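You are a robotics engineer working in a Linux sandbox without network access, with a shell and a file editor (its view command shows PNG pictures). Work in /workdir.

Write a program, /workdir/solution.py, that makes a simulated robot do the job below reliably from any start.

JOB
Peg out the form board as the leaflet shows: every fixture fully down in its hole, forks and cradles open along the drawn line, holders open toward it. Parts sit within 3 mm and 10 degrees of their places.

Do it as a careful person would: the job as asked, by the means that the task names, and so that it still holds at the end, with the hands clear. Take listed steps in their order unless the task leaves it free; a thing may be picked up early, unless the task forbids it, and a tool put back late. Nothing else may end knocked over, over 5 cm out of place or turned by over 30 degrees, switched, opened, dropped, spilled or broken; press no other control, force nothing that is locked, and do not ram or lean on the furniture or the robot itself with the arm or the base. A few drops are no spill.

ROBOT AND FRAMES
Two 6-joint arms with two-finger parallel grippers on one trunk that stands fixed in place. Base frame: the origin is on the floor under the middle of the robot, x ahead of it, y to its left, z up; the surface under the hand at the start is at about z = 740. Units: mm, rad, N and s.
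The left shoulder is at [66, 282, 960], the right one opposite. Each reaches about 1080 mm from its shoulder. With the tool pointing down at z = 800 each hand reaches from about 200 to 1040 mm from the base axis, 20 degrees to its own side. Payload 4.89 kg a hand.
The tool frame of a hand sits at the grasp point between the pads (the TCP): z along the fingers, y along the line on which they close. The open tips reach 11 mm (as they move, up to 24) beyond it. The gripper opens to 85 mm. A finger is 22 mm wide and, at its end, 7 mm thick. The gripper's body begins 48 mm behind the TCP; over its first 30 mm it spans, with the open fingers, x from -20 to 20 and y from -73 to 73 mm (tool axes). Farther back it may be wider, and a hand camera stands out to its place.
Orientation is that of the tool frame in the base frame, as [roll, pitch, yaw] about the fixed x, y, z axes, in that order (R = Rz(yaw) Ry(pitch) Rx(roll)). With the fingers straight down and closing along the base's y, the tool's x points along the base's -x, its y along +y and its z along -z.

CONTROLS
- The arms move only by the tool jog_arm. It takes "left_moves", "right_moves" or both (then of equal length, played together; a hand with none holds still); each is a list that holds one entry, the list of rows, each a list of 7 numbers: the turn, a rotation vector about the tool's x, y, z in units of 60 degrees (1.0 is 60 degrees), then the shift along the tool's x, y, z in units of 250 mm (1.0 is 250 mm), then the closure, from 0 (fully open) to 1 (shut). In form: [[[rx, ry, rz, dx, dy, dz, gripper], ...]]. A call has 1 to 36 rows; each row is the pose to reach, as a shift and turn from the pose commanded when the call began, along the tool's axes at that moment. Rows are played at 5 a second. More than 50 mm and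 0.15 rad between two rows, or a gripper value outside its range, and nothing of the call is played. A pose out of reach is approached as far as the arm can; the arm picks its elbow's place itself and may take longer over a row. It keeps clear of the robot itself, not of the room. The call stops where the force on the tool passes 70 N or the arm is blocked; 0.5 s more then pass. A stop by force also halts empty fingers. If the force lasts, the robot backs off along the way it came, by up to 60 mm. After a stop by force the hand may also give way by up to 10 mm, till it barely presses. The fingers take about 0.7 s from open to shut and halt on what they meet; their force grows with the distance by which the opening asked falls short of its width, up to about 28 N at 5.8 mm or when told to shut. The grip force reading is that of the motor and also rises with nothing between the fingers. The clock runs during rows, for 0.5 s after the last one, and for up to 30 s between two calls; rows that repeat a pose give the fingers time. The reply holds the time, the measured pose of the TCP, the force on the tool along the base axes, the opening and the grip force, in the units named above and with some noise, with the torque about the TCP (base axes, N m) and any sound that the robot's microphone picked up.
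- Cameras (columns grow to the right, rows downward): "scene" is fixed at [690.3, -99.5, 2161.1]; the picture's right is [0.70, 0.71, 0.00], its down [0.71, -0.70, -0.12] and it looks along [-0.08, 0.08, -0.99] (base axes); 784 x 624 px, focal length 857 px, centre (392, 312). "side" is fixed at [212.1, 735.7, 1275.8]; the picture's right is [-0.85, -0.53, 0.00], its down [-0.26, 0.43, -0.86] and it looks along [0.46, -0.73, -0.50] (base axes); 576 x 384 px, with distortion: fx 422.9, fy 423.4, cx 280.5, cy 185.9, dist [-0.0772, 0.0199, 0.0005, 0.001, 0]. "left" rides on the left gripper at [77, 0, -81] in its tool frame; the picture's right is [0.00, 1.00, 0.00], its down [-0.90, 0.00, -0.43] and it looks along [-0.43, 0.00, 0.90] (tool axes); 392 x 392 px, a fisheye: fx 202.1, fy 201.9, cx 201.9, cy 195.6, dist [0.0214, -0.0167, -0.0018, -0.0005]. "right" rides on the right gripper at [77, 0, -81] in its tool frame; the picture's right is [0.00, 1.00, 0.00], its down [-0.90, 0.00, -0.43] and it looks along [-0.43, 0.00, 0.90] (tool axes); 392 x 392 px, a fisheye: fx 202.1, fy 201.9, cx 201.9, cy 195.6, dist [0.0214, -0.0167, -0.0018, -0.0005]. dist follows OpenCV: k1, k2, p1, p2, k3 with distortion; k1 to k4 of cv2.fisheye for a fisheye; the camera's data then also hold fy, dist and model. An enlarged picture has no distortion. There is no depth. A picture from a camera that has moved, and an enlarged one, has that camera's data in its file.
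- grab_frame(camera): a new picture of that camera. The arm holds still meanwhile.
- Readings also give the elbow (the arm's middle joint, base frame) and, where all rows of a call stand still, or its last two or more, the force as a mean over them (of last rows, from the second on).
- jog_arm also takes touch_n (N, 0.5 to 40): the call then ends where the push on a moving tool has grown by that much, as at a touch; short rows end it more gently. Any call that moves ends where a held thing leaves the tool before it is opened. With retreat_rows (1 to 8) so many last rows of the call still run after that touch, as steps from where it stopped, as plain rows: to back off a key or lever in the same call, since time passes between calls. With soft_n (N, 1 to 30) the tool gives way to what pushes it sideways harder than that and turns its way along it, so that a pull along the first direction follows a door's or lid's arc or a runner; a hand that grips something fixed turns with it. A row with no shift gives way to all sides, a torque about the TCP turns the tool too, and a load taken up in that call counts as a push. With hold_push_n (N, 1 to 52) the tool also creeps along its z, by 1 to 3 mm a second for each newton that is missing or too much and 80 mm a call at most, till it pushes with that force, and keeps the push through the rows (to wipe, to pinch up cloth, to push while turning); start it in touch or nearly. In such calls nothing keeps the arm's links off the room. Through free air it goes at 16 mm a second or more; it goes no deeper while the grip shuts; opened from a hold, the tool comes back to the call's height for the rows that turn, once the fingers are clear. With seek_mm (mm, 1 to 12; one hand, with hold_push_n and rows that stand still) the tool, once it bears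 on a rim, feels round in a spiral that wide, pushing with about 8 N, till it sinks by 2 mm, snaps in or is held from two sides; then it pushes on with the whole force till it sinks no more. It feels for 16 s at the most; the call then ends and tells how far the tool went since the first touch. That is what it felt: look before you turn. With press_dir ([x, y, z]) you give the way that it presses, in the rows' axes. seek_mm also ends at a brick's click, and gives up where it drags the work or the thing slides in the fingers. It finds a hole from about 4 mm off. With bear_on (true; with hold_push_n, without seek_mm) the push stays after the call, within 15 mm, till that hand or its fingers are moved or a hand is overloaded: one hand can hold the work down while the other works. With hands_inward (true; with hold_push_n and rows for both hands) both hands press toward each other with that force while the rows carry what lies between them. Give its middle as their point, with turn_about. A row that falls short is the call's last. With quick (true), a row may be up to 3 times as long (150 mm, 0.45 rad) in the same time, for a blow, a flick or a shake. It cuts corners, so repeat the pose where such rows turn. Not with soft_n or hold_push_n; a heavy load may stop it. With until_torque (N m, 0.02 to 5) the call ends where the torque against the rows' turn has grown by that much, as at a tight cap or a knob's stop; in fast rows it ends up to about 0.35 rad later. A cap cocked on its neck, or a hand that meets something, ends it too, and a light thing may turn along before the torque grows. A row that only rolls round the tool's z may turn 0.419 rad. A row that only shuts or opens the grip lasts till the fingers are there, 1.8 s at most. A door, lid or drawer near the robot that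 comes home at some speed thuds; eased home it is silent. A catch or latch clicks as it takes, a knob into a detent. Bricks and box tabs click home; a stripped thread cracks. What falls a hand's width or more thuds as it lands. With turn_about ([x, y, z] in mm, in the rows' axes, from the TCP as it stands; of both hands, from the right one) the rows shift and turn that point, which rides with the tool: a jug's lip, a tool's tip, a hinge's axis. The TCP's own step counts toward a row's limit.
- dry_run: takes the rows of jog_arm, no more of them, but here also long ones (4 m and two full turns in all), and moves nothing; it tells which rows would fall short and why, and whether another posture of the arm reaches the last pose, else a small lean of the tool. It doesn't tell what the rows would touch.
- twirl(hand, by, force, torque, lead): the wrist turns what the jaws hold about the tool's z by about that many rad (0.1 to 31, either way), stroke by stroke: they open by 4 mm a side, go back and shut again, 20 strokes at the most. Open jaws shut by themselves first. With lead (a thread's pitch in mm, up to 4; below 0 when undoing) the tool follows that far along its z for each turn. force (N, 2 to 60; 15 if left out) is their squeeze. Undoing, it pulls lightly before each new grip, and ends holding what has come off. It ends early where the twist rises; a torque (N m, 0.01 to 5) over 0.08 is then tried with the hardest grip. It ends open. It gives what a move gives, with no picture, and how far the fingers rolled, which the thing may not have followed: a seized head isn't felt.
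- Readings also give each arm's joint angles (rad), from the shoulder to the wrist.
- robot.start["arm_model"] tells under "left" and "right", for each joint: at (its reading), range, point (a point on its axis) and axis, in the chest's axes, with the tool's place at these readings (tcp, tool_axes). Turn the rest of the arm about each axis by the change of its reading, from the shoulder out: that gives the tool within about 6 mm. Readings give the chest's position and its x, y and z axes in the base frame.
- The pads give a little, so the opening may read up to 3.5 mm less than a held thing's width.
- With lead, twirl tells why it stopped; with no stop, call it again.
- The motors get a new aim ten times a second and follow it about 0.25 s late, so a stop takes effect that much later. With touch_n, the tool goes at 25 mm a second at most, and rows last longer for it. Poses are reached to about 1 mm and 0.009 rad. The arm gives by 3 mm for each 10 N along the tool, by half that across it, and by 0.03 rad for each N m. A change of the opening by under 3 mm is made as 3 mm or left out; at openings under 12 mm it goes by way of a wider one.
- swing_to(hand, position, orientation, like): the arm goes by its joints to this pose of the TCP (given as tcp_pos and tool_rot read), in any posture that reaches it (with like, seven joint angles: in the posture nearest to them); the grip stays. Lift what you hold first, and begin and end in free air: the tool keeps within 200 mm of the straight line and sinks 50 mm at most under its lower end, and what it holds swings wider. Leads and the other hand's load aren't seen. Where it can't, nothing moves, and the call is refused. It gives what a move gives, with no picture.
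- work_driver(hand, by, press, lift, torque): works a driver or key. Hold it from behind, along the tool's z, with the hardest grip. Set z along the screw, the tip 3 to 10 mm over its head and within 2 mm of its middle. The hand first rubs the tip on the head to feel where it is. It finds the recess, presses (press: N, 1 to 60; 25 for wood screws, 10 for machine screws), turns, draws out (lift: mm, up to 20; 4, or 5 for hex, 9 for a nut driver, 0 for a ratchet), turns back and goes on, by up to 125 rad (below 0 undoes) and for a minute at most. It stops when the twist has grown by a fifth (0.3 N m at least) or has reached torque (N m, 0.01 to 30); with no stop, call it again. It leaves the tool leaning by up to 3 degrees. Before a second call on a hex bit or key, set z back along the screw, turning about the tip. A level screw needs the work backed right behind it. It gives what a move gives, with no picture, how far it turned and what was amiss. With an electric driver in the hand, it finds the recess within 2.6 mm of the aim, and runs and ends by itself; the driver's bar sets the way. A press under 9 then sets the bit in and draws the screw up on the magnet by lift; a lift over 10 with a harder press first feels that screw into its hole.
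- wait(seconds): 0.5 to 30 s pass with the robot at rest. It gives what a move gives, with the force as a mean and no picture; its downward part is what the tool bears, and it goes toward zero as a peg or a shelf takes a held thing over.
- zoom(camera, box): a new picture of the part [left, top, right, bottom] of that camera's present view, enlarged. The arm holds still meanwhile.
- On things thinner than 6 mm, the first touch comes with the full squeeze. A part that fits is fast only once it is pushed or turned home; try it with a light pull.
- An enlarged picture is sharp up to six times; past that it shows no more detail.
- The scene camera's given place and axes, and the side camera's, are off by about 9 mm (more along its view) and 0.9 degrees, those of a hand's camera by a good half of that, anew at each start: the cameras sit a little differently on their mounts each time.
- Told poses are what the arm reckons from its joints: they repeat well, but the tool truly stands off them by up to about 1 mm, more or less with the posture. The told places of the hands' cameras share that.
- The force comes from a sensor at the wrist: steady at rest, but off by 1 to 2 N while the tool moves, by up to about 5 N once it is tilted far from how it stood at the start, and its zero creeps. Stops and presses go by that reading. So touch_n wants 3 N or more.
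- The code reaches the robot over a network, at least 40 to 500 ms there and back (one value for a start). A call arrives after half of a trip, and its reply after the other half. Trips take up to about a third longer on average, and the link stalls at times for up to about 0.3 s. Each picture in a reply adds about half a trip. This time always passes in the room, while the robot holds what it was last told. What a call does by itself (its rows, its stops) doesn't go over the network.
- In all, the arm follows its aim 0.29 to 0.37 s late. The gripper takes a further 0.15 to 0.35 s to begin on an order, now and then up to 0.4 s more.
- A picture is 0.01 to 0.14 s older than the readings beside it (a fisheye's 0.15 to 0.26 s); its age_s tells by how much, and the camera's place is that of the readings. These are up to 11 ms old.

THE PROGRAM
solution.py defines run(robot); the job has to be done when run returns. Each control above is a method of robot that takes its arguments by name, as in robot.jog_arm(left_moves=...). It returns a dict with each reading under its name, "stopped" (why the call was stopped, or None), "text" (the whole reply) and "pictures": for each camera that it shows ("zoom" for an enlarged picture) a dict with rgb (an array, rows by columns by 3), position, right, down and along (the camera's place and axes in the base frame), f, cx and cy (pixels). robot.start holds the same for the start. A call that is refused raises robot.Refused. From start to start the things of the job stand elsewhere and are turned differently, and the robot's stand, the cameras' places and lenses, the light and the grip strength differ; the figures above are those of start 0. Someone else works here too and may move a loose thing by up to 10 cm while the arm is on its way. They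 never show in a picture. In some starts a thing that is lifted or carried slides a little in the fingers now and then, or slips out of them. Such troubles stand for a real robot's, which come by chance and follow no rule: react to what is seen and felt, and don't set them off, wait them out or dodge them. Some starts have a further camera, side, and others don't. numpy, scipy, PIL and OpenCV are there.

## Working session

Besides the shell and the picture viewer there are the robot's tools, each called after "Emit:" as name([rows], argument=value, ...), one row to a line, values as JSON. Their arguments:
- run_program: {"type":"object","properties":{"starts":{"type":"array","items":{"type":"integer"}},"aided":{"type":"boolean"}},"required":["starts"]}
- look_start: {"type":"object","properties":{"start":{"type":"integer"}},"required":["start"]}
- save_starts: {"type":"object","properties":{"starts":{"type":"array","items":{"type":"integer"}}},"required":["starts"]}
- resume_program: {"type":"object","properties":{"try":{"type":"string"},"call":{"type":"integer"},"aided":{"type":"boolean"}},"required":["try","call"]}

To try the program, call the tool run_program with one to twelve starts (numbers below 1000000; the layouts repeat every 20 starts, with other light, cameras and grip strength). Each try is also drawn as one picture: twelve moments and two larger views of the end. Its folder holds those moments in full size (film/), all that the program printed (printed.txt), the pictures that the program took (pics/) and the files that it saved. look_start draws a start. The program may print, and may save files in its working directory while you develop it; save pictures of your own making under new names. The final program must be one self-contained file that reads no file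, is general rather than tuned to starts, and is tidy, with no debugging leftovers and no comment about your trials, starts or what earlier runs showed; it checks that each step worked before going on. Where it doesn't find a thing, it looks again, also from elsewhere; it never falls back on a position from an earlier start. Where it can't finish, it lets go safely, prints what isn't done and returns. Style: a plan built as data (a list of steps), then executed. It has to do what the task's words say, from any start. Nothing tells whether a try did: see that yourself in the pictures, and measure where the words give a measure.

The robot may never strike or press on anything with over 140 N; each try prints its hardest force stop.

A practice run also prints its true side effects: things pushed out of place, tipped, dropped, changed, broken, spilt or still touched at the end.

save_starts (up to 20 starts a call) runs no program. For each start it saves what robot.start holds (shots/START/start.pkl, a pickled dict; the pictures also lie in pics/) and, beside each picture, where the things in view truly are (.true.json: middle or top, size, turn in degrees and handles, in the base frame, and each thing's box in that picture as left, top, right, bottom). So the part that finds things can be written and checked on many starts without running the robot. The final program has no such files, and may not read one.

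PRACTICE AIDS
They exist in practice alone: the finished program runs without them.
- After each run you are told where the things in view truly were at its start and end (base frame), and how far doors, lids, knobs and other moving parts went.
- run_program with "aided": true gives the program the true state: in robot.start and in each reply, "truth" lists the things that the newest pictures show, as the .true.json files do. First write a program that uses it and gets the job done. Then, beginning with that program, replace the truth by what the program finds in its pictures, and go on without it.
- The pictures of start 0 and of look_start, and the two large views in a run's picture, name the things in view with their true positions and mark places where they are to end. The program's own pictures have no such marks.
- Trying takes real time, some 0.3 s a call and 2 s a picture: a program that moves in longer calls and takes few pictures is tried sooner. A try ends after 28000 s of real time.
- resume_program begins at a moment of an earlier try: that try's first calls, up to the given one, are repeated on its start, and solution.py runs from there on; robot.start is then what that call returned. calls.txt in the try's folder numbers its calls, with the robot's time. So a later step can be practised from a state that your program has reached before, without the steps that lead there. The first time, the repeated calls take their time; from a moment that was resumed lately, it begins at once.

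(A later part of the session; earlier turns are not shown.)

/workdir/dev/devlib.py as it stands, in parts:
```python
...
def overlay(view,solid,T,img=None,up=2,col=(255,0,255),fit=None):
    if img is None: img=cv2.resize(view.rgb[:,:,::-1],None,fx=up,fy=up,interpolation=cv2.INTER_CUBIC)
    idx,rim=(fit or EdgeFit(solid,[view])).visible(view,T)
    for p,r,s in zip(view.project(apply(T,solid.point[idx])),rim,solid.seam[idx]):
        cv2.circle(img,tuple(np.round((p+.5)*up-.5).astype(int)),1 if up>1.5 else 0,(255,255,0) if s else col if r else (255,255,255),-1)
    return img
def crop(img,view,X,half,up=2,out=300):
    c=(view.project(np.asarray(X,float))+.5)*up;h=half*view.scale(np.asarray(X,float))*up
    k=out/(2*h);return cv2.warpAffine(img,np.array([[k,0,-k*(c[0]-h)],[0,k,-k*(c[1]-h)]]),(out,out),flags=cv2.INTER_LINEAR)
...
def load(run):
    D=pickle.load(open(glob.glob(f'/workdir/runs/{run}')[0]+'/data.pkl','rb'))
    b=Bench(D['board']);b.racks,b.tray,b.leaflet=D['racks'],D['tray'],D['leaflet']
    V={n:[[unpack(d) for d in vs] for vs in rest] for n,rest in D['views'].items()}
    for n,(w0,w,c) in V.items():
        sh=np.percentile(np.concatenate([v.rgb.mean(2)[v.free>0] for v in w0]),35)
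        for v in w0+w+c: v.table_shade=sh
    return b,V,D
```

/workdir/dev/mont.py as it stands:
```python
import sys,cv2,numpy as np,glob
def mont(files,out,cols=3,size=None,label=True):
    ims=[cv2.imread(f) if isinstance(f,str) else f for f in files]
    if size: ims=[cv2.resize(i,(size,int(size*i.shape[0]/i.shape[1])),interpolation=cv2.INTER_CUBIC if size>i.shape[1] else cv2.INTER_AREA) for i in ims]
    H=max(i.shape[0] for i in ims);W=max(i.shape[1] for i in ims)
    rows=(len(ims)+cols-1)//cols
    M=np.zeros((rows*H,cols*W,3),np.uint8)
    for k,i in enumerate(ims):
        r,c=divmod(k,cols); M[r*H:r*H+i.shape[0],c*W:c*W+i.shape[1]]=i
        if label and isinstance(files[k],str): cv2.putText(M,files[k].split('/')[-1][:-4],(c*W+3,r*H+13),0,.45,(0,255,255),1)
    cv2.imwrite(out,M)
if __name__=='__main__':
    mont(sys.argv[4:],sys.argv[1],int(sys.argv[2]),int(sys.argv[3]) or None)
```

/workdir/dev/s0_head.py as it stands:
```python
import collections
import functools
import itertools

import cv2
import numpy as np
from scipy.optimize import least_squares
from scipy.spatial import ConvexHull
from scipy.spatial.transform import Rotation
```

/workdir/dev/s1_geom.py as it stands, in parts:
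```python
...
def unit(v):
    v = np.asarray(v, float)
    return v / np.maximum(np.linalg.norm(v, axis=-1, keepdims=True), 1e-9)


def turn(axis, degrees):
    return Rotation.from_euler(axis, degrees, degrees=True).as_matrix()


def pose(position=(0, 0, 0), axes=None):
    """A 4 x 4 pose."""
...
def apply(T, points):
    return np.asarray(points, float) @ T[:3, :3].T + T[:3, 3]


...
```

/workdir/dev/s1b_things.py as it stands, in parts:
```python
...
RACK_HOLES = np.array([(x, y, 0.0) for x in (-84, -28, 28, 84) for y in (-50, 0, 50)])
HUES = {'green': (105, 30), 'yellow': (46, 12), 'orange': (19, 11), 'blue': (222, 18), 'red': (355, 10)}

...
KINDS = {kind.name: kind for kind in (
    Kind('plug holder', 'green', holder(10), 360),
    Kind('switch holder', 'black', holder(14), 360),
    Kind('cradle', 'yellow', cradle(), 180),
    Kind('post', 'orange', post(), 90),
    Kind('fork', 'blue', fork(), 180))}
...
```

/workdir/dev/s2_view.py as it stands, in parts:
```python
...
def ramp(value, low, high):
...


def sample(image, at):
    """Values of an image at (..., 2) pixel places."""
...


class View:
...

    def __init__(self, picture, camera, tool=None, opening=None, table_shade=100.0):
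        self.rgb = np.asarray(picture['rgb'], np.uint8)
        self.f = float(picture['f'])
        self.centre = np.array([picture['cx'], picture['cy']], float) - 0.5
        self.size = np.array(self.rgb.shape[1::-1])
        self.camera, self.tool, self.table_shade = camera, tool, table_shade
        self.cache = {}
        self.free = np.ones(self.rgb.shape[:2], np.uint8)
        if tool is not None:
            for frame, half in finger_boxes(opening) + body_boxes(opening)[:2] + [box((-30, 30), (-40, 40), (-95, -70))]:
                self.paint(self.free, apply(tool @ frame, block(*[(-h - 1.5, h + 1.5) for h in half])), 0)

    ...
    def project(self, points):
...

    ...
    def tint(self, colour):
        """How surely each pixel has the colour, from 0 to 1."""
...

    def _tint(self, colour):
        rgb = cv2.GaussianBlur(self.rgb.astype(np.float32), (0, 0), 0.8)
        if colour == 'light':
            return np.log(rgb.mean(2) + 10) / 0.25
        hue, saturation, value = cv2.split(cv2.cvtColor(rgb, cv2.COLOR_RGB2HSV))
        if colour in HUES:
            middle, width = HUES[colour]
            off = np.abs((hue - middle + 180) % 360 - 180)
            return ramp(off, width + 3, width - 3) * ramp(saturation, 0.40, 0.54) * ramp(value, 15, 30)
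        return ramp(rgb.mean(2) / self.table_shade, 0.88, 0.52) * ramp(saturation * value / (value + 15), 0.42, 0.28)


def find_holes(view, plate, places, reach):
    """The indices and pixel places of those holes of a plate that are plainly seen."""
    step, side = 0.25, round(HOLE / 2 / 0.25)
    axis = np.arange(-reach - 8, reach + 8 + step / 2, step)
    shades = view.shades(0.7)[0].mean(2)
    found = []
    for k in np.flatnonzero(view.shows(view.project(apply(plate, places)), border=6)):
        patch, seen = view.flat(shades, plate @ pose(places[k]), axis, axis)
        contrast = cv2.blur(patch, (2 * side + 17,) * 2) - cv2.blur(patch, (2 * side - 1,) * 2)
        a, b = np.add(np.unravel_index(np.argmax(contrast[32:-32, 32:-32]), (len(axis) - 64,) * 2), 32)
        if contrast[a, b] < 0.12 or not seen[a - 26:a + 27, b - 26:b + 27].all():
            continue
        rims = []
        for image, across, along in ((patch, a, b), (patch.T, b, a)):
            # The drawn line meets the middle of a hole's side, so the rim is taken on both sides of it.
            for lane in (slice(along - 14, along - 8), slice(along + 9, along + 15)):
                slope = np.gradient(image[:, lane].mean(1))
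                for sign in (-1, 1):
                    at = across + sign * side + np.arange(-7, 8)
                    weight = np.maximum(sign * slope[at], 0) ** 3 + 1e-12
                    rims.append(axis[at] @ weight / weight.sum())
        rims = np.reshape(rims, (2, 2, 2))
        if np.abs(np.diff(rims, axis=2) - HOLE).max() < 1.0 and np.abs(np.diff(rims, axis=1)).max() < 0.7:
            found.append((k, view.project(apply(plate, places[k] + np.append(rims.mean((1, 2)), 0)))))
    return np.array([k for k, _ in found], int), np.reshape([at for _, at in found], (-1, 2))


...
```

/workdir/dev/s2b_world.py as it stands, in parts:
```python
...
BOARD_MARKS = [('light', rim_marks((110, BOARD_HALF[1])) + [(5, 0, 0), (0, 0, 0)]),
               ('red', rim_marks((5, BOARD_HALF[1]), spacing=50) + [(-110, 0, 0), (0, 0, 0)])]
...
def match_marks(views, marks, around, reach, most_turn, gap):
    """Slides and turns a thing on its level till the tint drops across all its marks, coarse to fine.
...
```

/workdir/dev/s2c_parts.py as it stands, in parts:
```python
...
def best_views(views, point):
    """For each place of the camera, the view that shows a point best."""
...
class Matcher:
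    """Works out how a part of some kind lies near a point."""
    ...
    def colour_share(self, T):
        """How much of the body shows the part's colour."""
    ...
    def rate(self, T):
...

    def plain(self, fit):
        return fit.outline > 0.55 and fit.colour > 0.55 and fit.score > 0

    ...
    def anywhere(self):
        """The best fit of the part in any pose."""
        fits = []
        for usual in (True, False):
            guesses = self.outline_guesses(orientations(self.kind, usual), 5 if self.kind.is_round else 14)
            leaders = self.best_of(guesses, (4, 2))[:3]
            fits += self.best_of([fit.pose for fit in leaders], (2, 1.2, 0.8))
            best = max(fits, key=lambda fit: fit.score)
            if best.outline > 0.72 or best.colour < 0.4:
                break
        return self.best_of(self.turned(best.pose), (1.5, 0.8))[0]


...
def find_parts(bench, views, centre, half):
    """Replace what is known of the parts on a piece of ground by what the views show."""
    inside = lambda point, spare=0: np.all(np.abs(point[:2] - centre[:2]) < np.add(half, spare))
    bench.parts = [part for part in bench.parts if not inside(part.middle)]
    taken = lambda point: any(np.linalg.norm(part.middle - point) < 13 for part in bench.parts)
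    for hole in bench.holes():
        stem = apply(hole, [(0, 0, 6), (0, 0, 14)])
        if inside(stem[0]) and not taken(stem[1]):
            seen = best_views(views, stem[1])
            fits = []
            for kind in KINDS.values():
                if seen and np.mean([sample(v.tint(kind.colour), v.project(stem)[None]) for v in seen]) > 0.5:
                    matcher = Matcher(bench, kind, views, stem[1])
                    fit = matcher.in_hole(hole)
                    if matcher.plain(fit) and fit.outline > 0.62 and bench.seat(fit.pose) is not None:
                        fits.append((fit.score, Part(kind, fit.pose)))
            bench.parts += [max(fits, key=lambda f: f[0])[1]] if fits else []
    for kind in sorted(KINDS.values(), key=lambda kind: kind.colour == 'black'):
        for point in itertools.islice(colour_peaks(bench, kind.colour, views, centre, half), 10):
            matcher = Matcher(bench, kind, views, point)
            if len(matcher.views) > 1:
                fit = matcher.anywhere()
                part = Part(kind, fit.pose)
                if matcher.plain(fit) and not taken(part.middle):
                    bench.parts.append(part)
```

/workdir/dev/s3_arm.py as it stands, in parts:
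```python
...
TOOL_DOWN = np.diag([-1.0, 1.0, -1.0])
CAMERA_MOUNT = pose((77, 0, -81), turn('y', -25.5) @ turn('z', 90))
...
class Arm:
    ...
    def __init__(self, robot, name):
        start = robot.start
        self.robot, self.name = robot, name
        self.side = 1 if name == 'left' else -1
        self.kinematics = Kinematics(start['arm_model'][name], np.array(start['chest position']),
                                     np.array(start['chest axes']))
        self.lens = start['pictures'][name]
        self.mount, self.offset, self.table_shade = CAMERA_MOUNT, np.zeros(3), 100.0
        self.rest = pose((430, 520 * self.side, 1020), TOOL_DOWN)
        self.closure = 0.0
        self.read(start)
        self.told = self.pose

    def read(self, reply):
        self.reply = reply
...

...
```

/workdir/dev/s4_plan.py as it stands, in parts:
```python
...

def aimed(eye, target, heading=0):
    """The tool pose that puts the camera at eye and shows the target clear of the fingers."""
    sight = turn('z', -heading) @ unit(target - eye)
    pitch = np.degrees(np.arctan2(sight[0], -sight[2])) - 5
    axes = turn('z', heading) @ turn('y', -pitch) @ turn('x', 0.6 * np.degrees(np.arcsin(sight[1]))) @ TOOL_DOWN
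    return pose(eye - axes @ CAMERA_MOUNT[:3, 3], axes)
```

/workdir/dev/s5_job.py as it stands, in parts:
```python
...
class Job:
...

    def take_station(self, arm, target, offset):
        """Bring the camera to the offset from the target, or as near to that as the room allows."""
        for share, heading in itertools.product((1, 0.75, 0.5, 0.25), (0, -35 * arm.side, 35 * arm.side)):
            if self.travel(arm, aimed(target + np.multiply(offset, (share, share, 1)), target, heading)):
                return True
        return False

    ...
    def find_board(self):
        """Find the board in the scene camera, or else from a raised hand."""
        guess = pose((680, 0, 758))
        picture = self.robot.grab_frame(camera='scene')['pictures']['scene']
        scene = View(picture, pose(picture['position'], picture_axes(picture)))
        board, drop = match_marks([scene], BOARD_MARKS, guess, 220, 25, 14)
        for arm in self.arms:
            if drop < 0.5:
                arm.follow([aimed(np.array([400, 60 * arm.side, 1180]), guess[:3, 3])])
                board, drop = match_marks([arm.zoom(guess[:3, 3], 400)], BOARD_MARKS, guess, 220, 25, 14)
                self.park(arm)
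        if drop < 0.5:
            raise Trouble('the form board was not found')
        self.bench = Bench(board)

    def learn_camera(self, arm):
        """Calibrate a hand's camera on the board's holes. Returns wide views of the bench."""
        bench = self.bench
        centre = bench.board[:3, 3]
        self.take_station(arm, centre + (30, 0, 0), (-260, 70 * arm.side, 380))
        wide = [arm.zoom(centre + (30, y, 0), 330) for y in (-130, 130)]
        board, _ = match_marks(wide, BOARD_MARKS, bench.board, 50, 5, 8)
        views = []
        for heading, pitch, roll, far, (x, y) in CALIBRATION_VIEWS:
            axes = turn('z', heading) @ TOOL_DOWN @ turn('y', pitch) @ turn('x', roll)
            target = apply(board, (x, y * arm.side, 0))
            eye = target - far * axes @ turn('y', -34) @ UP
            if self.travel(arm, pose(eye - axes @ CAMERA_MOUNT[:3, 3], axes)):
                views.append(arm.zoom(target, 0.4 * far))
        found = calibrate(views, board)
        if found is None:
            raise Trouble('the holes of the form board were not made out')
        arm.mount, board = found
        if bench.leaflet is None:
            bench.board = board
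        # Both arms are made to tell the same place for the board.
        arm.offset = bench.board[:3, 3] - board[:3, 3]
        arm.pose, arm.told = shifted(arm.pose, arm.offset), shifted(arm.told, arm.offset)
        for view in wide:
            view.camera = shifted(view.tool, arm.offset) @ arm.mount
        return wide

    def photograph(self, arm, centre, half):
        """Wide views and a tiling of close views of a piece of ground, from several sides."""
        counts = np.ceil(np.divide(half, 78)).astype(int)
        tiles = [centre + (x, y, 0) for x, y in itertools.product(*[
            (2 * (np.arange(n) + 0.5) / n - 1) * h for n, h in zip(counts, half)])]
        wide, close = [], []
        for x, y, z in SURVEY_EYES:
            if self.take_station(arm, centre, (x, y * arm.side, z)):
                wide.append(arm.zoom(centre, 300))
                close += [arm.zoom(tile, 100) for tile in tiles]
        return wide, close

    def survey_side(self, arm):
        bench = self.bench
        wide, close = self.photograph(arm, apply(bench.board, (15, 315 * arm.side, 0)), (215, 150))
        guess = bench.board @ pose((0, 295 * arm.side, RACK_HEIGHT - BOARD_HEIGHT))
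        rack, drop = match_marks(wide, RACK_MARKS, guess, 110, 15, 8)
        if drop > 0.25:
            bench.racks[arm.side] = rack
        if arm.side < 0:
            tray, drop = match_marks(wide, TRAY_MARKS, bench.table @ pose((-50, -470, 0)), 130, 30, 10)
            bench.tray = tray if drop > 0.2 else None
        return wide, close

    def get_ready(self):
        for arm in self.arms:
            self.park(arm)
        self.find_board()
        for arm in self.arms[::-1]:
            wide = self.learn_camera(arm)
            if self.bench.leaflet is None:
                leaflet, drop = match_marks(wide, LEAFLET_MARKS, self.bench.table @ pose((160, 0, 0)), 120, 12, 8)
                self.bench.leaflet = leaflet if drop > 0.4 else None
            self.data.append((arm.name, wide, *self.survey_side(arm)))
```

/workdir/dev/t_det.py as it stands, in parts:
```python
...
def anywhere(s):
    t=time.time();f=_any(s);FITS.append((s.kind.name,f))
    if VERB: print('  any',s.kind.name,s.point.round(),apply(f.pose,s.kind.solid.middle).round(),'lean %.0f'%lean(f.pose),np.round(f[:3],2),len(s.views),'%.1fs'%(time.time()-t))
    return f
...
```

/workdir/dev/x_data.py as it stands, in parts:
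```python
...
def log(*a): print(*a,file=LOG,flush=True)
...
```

View /tmp/a.png

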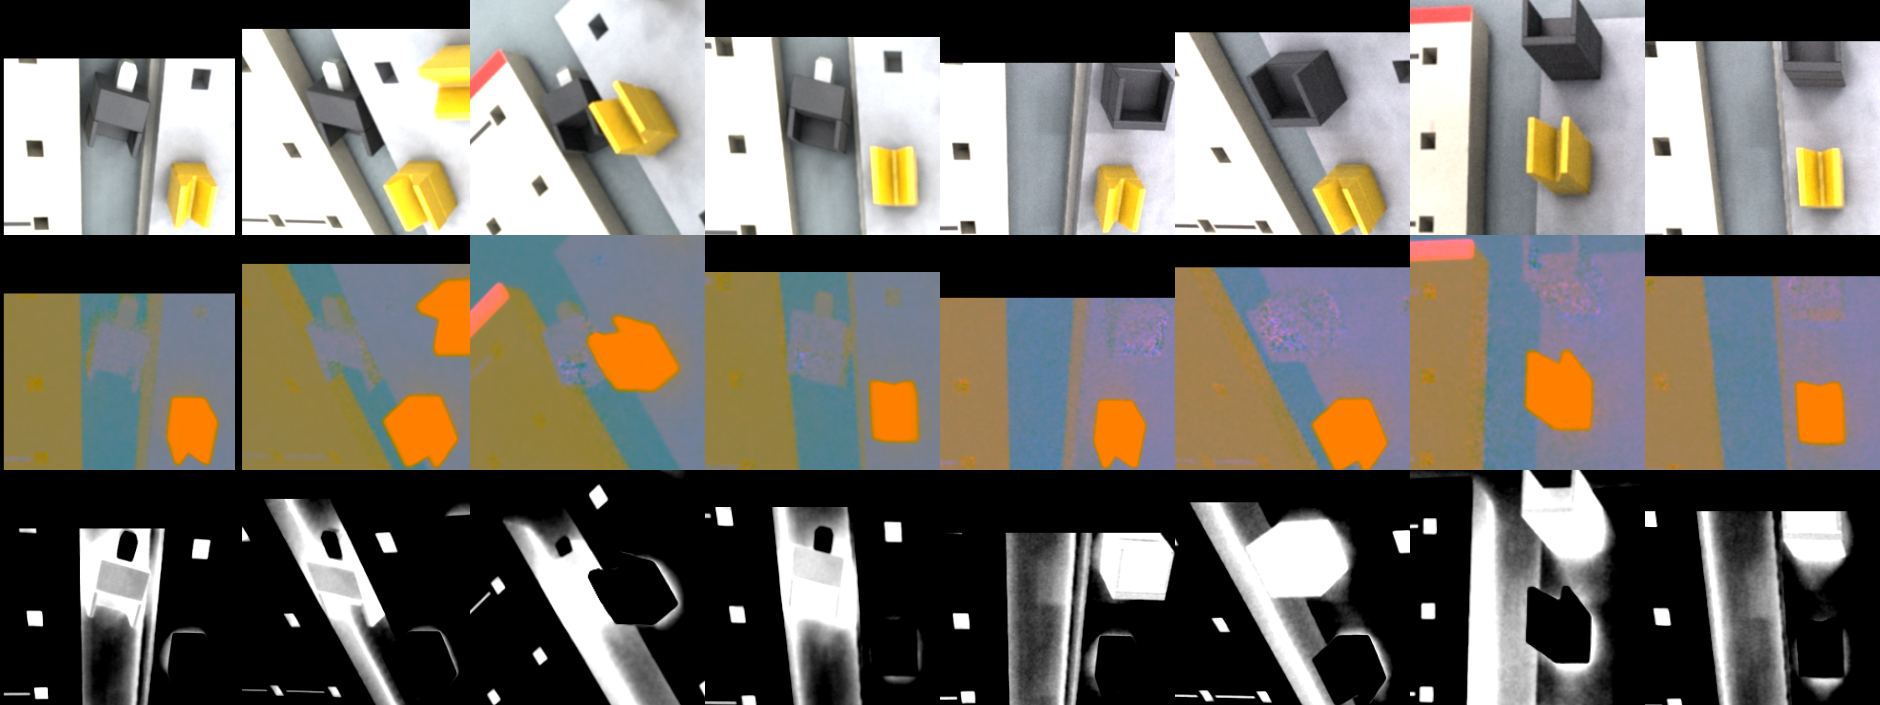

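```bash
cd /workdir/dev; python3 - <<'E'
s=open('s2_view.py').read()
s=s.replace("table_shade=100.0","table_colour=(100, 100, 100)").replace("self.table_shade = camera, tool, table_shade","self.table_colour = camera, tool, table_colour")
a=s.index("        return ramp(rgb.mean(2) / self.table_shade");b=s.index("def find_holes")
s=s[:a]+'''        # Black plastic is as dark as a shadow, but redder than the table and bluer than the board.
        red, green, blue = cv2.split(np.log((cv2.GaussianBlur(rgb, (0, 0), 0.8) + 2) / np.add(self.table_colour, 2)))
        shade = np.exp((red + green + blue) / 3)
        neutral = ramp(red - green, 0.025, 0.075) * ramp(blue - red, -0.21, -0.14) * ramp(blue - red, 0.25, 0.12)
        return np.maximum(neutral * ramp(shade, 0.9, 0.7), ramp(shade, 0.42, 0.3) * ramp(saturation, 0.5, 0.35))


def table_colour(views):
    """The table is the commonest plain surface in wide views, and duller than board and leaflet."""
    pixels = np.concatenate([view.rgb[view.free > 0] for view in views]).astype(float)
    low, high = np.percentile(pixels.sum(1), (20, 45))
    return np.median(pixels[(pixels.sum(1) >= low) & (pixels.sum(1) <= high)], axis=0)


'''+s[b:]
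open('s2_view.py','w').write(s)
s=open('s3_arm.py').read()
s=s.replace("self.table_shade = CAMERA_MOUNT, np.zeros(3), 100.0","self.table_colour = CAMERA_MOUNT, np.zeros(3), None").replace("self.table_shade","self.table_colour")
open('s3_arm.py','w').write(s)
s=open('devlib.py').read()
s=s.replace("np.percentile(np.concatenate([v.rgb.mean(2)[v.free>0] for v in w0]),35)","table_colour(w0+w)").replace("table_shade","table_colour")
open('devlib.py','w').write(s)
E
cat > /tmp/t.py <<'E'
import sys; sys.path.insert(0,'/workdir/dev')
from devlib import *
ims=[]
for run,X,H in(('009_start1',(595,184,751),(656,393,755)),('009_start0',(595,190,751),(686,386,760))):
    b,V,D=load(run)
    for v in best_views(V['left'][2],np.array(X,float)):
        t=np.dstack([(v.tint('black')*255).astype(np.uint8)]*3)
        ims.append(crop(t,v,X,65,up=1,out=235))
    for nm,P in(('holder',H),('table',(640,183,740)),('boardside',(640,162,749)),('rack',(655,300,761))):
        o=[]
        for v in best_views(V['left'][2],np.array(P,float)):
            c=np.log((sample(cv2.blur(v.rgb.astype(np.float32),(7,7)),v.project(np.array([[P]],float)))[0,0]+2)/(v.table_colour+2));o.append(np.round([np.exp(c.mean()),c[0]-c[1],c[2]-c[0]],2))
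        print(nm,*o)
    print(v.table_colour,V['right'][2][0].table_colour)
b,V,D=load('009_start0');X=np.array([569,401,750.]);m=Matcher(b,KINDS['plug holder'],V['left'][2],X);f=m.anywhere()
for v in m.views:
    ims.append(crop(overlay(v,m.kind.solid,f.pose,up=4),v,X,28,up=4,out=235));ims.append(crop(np.dstack([(v.tint('green')*255).astype(np.uint8)]*3),v,X,28,up=1,out=235))
mont(ims,'/tmp/a.png',8)
E
python3 /tmp/t.py
```

```text
holder [ 0.52  0.06 -0.04] [ 0.71  0.04 -0.03] [ 0.58  0.06 -0.04] [ 0.64  0.06 -0.05]
table [ 0.89 -0.01  0.02] [ 0.79  0.3  -1.87] [ 0.75 -0.01  0.02] [ 0.86 -0.01  0.02]
boardside [ 1.42  0.08 -0.17] [ 0.66  0.08 -0.2 ] [ 0.5   0.08 -0.19] [ 0.7   0.08 -0.18]
rack [ 1.47  0.04 -0.02] [ 1.41  0.04 -0.02] [ 1.21  0.04 -0.02] [ 1.33  0.05 -0.02]
[ 98. 104. 105.] [89. 94. 94.]
holder [ 0.48  0.07 -0.05] [ 0.51  0.06 -0.04] [ 0.52  0.06 -0.04] [ 0.55  0.06 -0.04]
table [ 0.8  -0.01  0.02] [ 0.63  0.3  -1.9 ] [ 0.62 -0.    0.01] [ 0.78 -0.01  0.01]
boardside [ 1.04  0.06 -0.14] [ 0.51  0.07 -0.19] [ 0.36  0.08 -0.18] [ 0.55  0.03 -0.08]
rack [ 1.35  0.04 -0.02] [ 1.14  0.04 -0.02] [ 1.09  0.04 -0.02] [ 1.24  0.04 -0.02]
[ 99. 103. 107.] [109. 118. 124.]
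```

View /tmp/a.png

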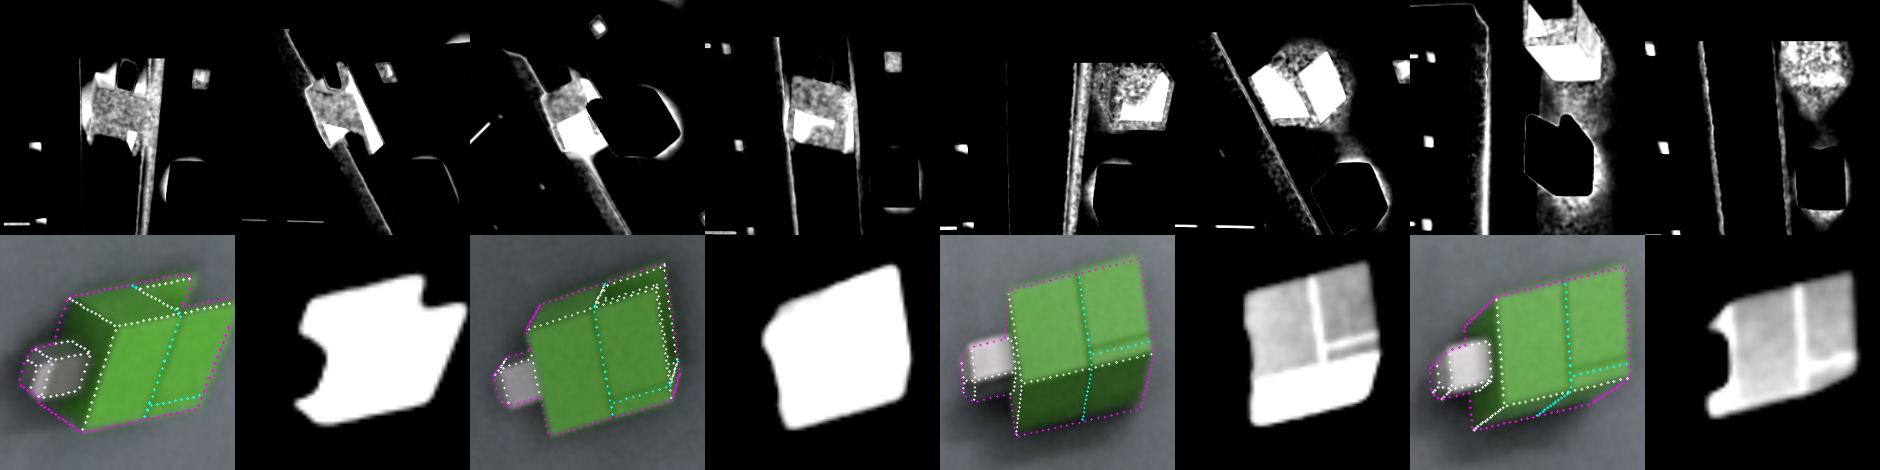

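```bash
cd /workdir/dev; python3 - <<'E'
s=open('s2_view.py').read()
a=s.index("    def _tint(self, colour):");b=s.index("def table_colour")
s=s[:a]+'''    def _tint(self, colour):
        rgb = cv2.GaussianBlur(self.rgb.astype(np.float32), (0, 0), 0.8)
        if colour == 'light':
            return np.log(rgb.mean(2) + 10) / 0.25
        rgb = (rgb + 2) / np.add(self.table_colour, 2, dtype=np.float32)
        hue, saturation, value = cv2.split(cv2.cvtColor(rgb * np.float32(TABLE_COLOUR), cv2.COLOR_RGB2HSV))
        if colour in HUES:
            middle, width, pale = HUES[colour]
            off = np.abs((hue - middle + 180) % 360 - 180)
            return ramp(off, width + 3, width - 3) * ramp(saturation, pale - 0.07, pale + 0.07) * ramp(value, 12, 25)
        # Black plastic is as dark as a shadow, but redder than the table and bluer than the board.
        red, green, blue = cv2.split(np.log(cv2.GaussianBlur(rgb, (0, 0), 0.8)))
        shade = np.exp((red + green + blue) / 3)
        neutral = ramp(red - green, 0.005, 0.035) * ramp(blue - red, -0.15, -0.09) * ramp(blue - red, 0.2, 0.1)
        return np.maximum(neutral * ramp(shade, 0.92, 0.72), ramp(shade, 0.36, 0.26) * ramp(saturation, 0.45, 0.3))


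'''+s[b:]
s=s.replace("table_colour=(100, 100, 100)","table_colour=TABLE_COLOUR")
open('s2_view.py','w').write(s)
s=open('s1b_things.py').read()
s=s.replace("HUES = {'green': (105, 30), 'yellow': (46, 12), 'orange': (19, 11), 'blue': (222, 18), 'red': (355, 10)}","""TABLE_COLOUR = (97, 103, 106)
# For each colour: its hue, the width of that, and the saturation at which it is too pale.
HUES = {'green': (105, 30, 0.3), 'yellow': (46, 12, 0.47), 'orange': (19, 11, 0.44), 'blue': (222, 18, 0.38),
        'red': (355, 12, 0.42)}""")
open('s1b_things.py','w').write(s)
s=open('s3_arm.py').read()
s=s.replace("CAMERA_MOUNT, np.zeros(3), None","CAMERA_MOUNT, np.zeros(3), TABLE_COLOUR")
open('s3_arm.py','w').write(s)
s=open('s2c_parts.py').read()
s=s.replace("if best.outline > 0.72 or best.colour < 0.4:","if not 0.42 < best.outline < 0.75 or best.colour < 0.5:")
s=s.replace("stem = apply(hole, [(0, 0, 6), (0, 0, 14)])","stem = apply(hole, [(0, 0, 10), (0, 0, 15), (0, 0, 20)])")
open('s2c_parts.py','w').write(s)
s=open('s4_plan.py').read()
a=s.index("def aimed")
s=s[:a]+'''def aimed(eye, target, depth, heading=0):
    """The tool pose that puts the camera at eye and shows the target, and depth beyond it, clear of the fingers."""
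    sight = turn('z', -heading) @ (target - eye)
    to_target, to_far_side = np.degrees(np.arctan2(sight[0] + np.array([0, depth]), -sight[2]))
    pitch = max(min(0, to_target - 5), to_far_side - 34)
    axes = turn('z', heading) @ turn('y', -pitch) @ turn('x', 0.8 * np.degrees(np.arcsin(unit(sight)[1]))) @ TOOL_DOWN
    return pose(eye - axes @ CAMERA_MOUNT[:3, 3], axes)
'''
open('s4_plan.py','w').write(s)
s=open('s5_job.py').read()
s=s.replace("def take_station(self, arm, target, offset):","def take_station(self, arm, target, offset, depth):")
s=s.replace("(share, share, 1)), target, heading)","(share, share, 1)), target, depth, heading)")
s=s.replace("1180]), guess[:3, 3])","1180]), guess[:3, 3], 250)")
s=s.replace("(-260, 70 * arm.side, 380))","(-260, 70 * arm.side, 380), 300)")
s=s.replace("(x, y * arm.side, z)):","(x, y * arm.side, z), half[0]):")
s=s.replace("        board, _ = match_marks(wide, BOARD_MARKS","        arm.table_colour = table_colour(wide)\n        board, _ = match_marks(wide, BOARD_MARKS")
s=s.replace("        if bench.leaflet is None:\n            bench.board = board","        if arm is self.arms[-1]:\n            bench.board = board")
s=s.replace("self.bench.leaflet = leaflet if drop > 0.4 else None","self.bench.leaflet = leaflet if drop > 0.35 else None")
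s=s.replace("        if drop > 0.25:\n            bench.racks","        arm.table_colour = table_colour(wide)\n        for view in wide + close:\n            view.table_colour = arm.table_colour\n        if drop > 0.25:\n            bench.racks")
open('s5_job.py','w').write(s)
E
sed -i 's/np.round(f\[:3\],2)/[round(float(x),2) for x in f[:3]]/g' t_det.py; python3 t_det.py 009_start0 009_start1 -v | grep -v "hole fork\|any post\|cradle"
```

```text
  hole switch holder [572. 224. 777.] [459.79, 0.94, 0.95]
  hole plug holder [684. 224. 777.] [380.38, 0.94, 0.99]
  hole switch holder [740. 274. 777.] [404.49, 0.93, 0.96]
  any plug holder [536. 292. 774.] [538. 291. 762.] lean 1 [408.96, 0.94, 0.99] 4 2.0s
  any plug holder [568. 400. 758.] [570. 400. 751.] lean 89 [437.24, 0.92, 0.97] 4 2.2s
  any switch holder [688. 388. 766.] [687. 385. 755.] lean 90 [434.33, 0.9, 0.85] 4 2.3s
  any switch holder [592. 220. 766.] [571. 225. 754.] lean 77 [-165.18, 0.64, 0.8] 4 6.4s
  any switch holder [648. 224. 766.] [630. 214. 754.] lean 88 [-130.71, 0.72, 0.32] 4 1.7s
  any switch holder [584. 204. 750.] [580. 223. 753.] lean 65 [-150.1, 0.63, 0.73] 4 6.4s
  any switch holder [572. 324. 766.] [570. 337. 746.] lean 46 [-136.1, 0.66, 0.27] 4 1.8s
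  any switch holder [572. 272. 766.] [555. 279. 748.] lean 47 [-144.27, 0.58, 0.34] 4 2.0s
  any switch holder [ 564. -398.  750.] [ 559. -406.  745.] lean 91 [10.08, 0.66, 0.25] 4 2.1s
  any switch holder [ 572. -266.  766.] [ 558. -249.  773.] lean 48 [4.28, 0.4, 0.1] 4 2.1s
  any switch holder [ 572. -366.  766.] [ 557. -379.  783.] lean 177 [-5.18, 0.42, 0.16] 4 2.3s
  any switch holder [ 592. -418.  750.] [ 570. -405.  753.] lean 87 [64.13, 0.53, 0.33] 4 2.4s
009_start0 47s err 1.5/2.5 min acc [346.48   0.9    0.85] rej 9 (0.72, 0.32) ['BAD corner post [553.0, -233.0, 766.0] e0.9 dl0 dy-23']
  hole switch holder [739. 275. 775.] [420.66, 0.94, 0.9]
  any plug holder [479. 321. 748.] [491. 324. 750.] lean 90 [421.01, 0.9, 0.99] 4 1.9s
  any plug holder [815. 289. 756.] [809. 294. 750.] lean 90 [379.22, 0.89, 0.97] 4 1.7s
  any plug holder [771. 185. 756.] [768. 185. 751.] lean 90 [430.74, 0.93, 0.99] 4 1.9s
  any switch holder [659. 397. 756.] [656. 393. 751.] lean 90 [421.38, 0.91, 0.74] 4 1.9s
  any switch holder [587. 181. 756.] [588. 184. 751.] lean 90 [418.93, 0.78, 0.89] 4 2.2s
  any switch holder [ 747. -213.  748.] [ 756. -223.  750.] lean 88 [-63.66, 0.33, 0.28] 4 2.1s
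  any switch holder [ 611. -413.  748.] [ 604. -401.  750.] lean 87 [-62.28, 0.37, 0.33] 4 2.0s
  any switch holder [ 603. -417.  764.] [ 613. -406.  756.] lean 6 [-79.77, 0.44, 0.23] 4 2.0s
  any switch holder [ 595. -401.  748.] [ 604. -401.  750.] lean 87 [-62.28, 0.37, 0.33] 4 2.0s
009_start1 29s err 1.1/2.2 min acc [288.32   0.78   0.74] rej 4 (0.44, 0.23) ['BAD corner post [610.0, -231.0, 766.0] e1.7 dl0 dy37', 'BAD corner post [612.0, -397.0, 766.0] e1.1 dl0 dy35']
```

```bash
cd /workdir/dev; python3 - <<'E'
s=open('s2c_parts.py').read()
s=s.replace("return fit.outline > 0.55 and fit.colour > 0.55 and fit.score > 0","return fit.outline > 0.6 and fit.colour > 0.55 and fit.score > 25 * len(self.views)")
s=s.replace("""            leaders = self.best_of""","""            if usual and self.colour_share(guesses[0]) < 0.45:
                return self.rate(guesses[0])
            leaders = self.best_of""")
s=s.replace("matcher.plain(fit) and fit.outline > 0.62 and","matcher.plain(fit) and")
open('s2c_parts.py','w').write(s)
E
cat s0_head.py s1_geom.py s1b_things.py s2_view.py s2b_world.py s3_arm.py s4_plan.py s5_job.py x_data.py > ../solution.py
```

```text
(no output)
```

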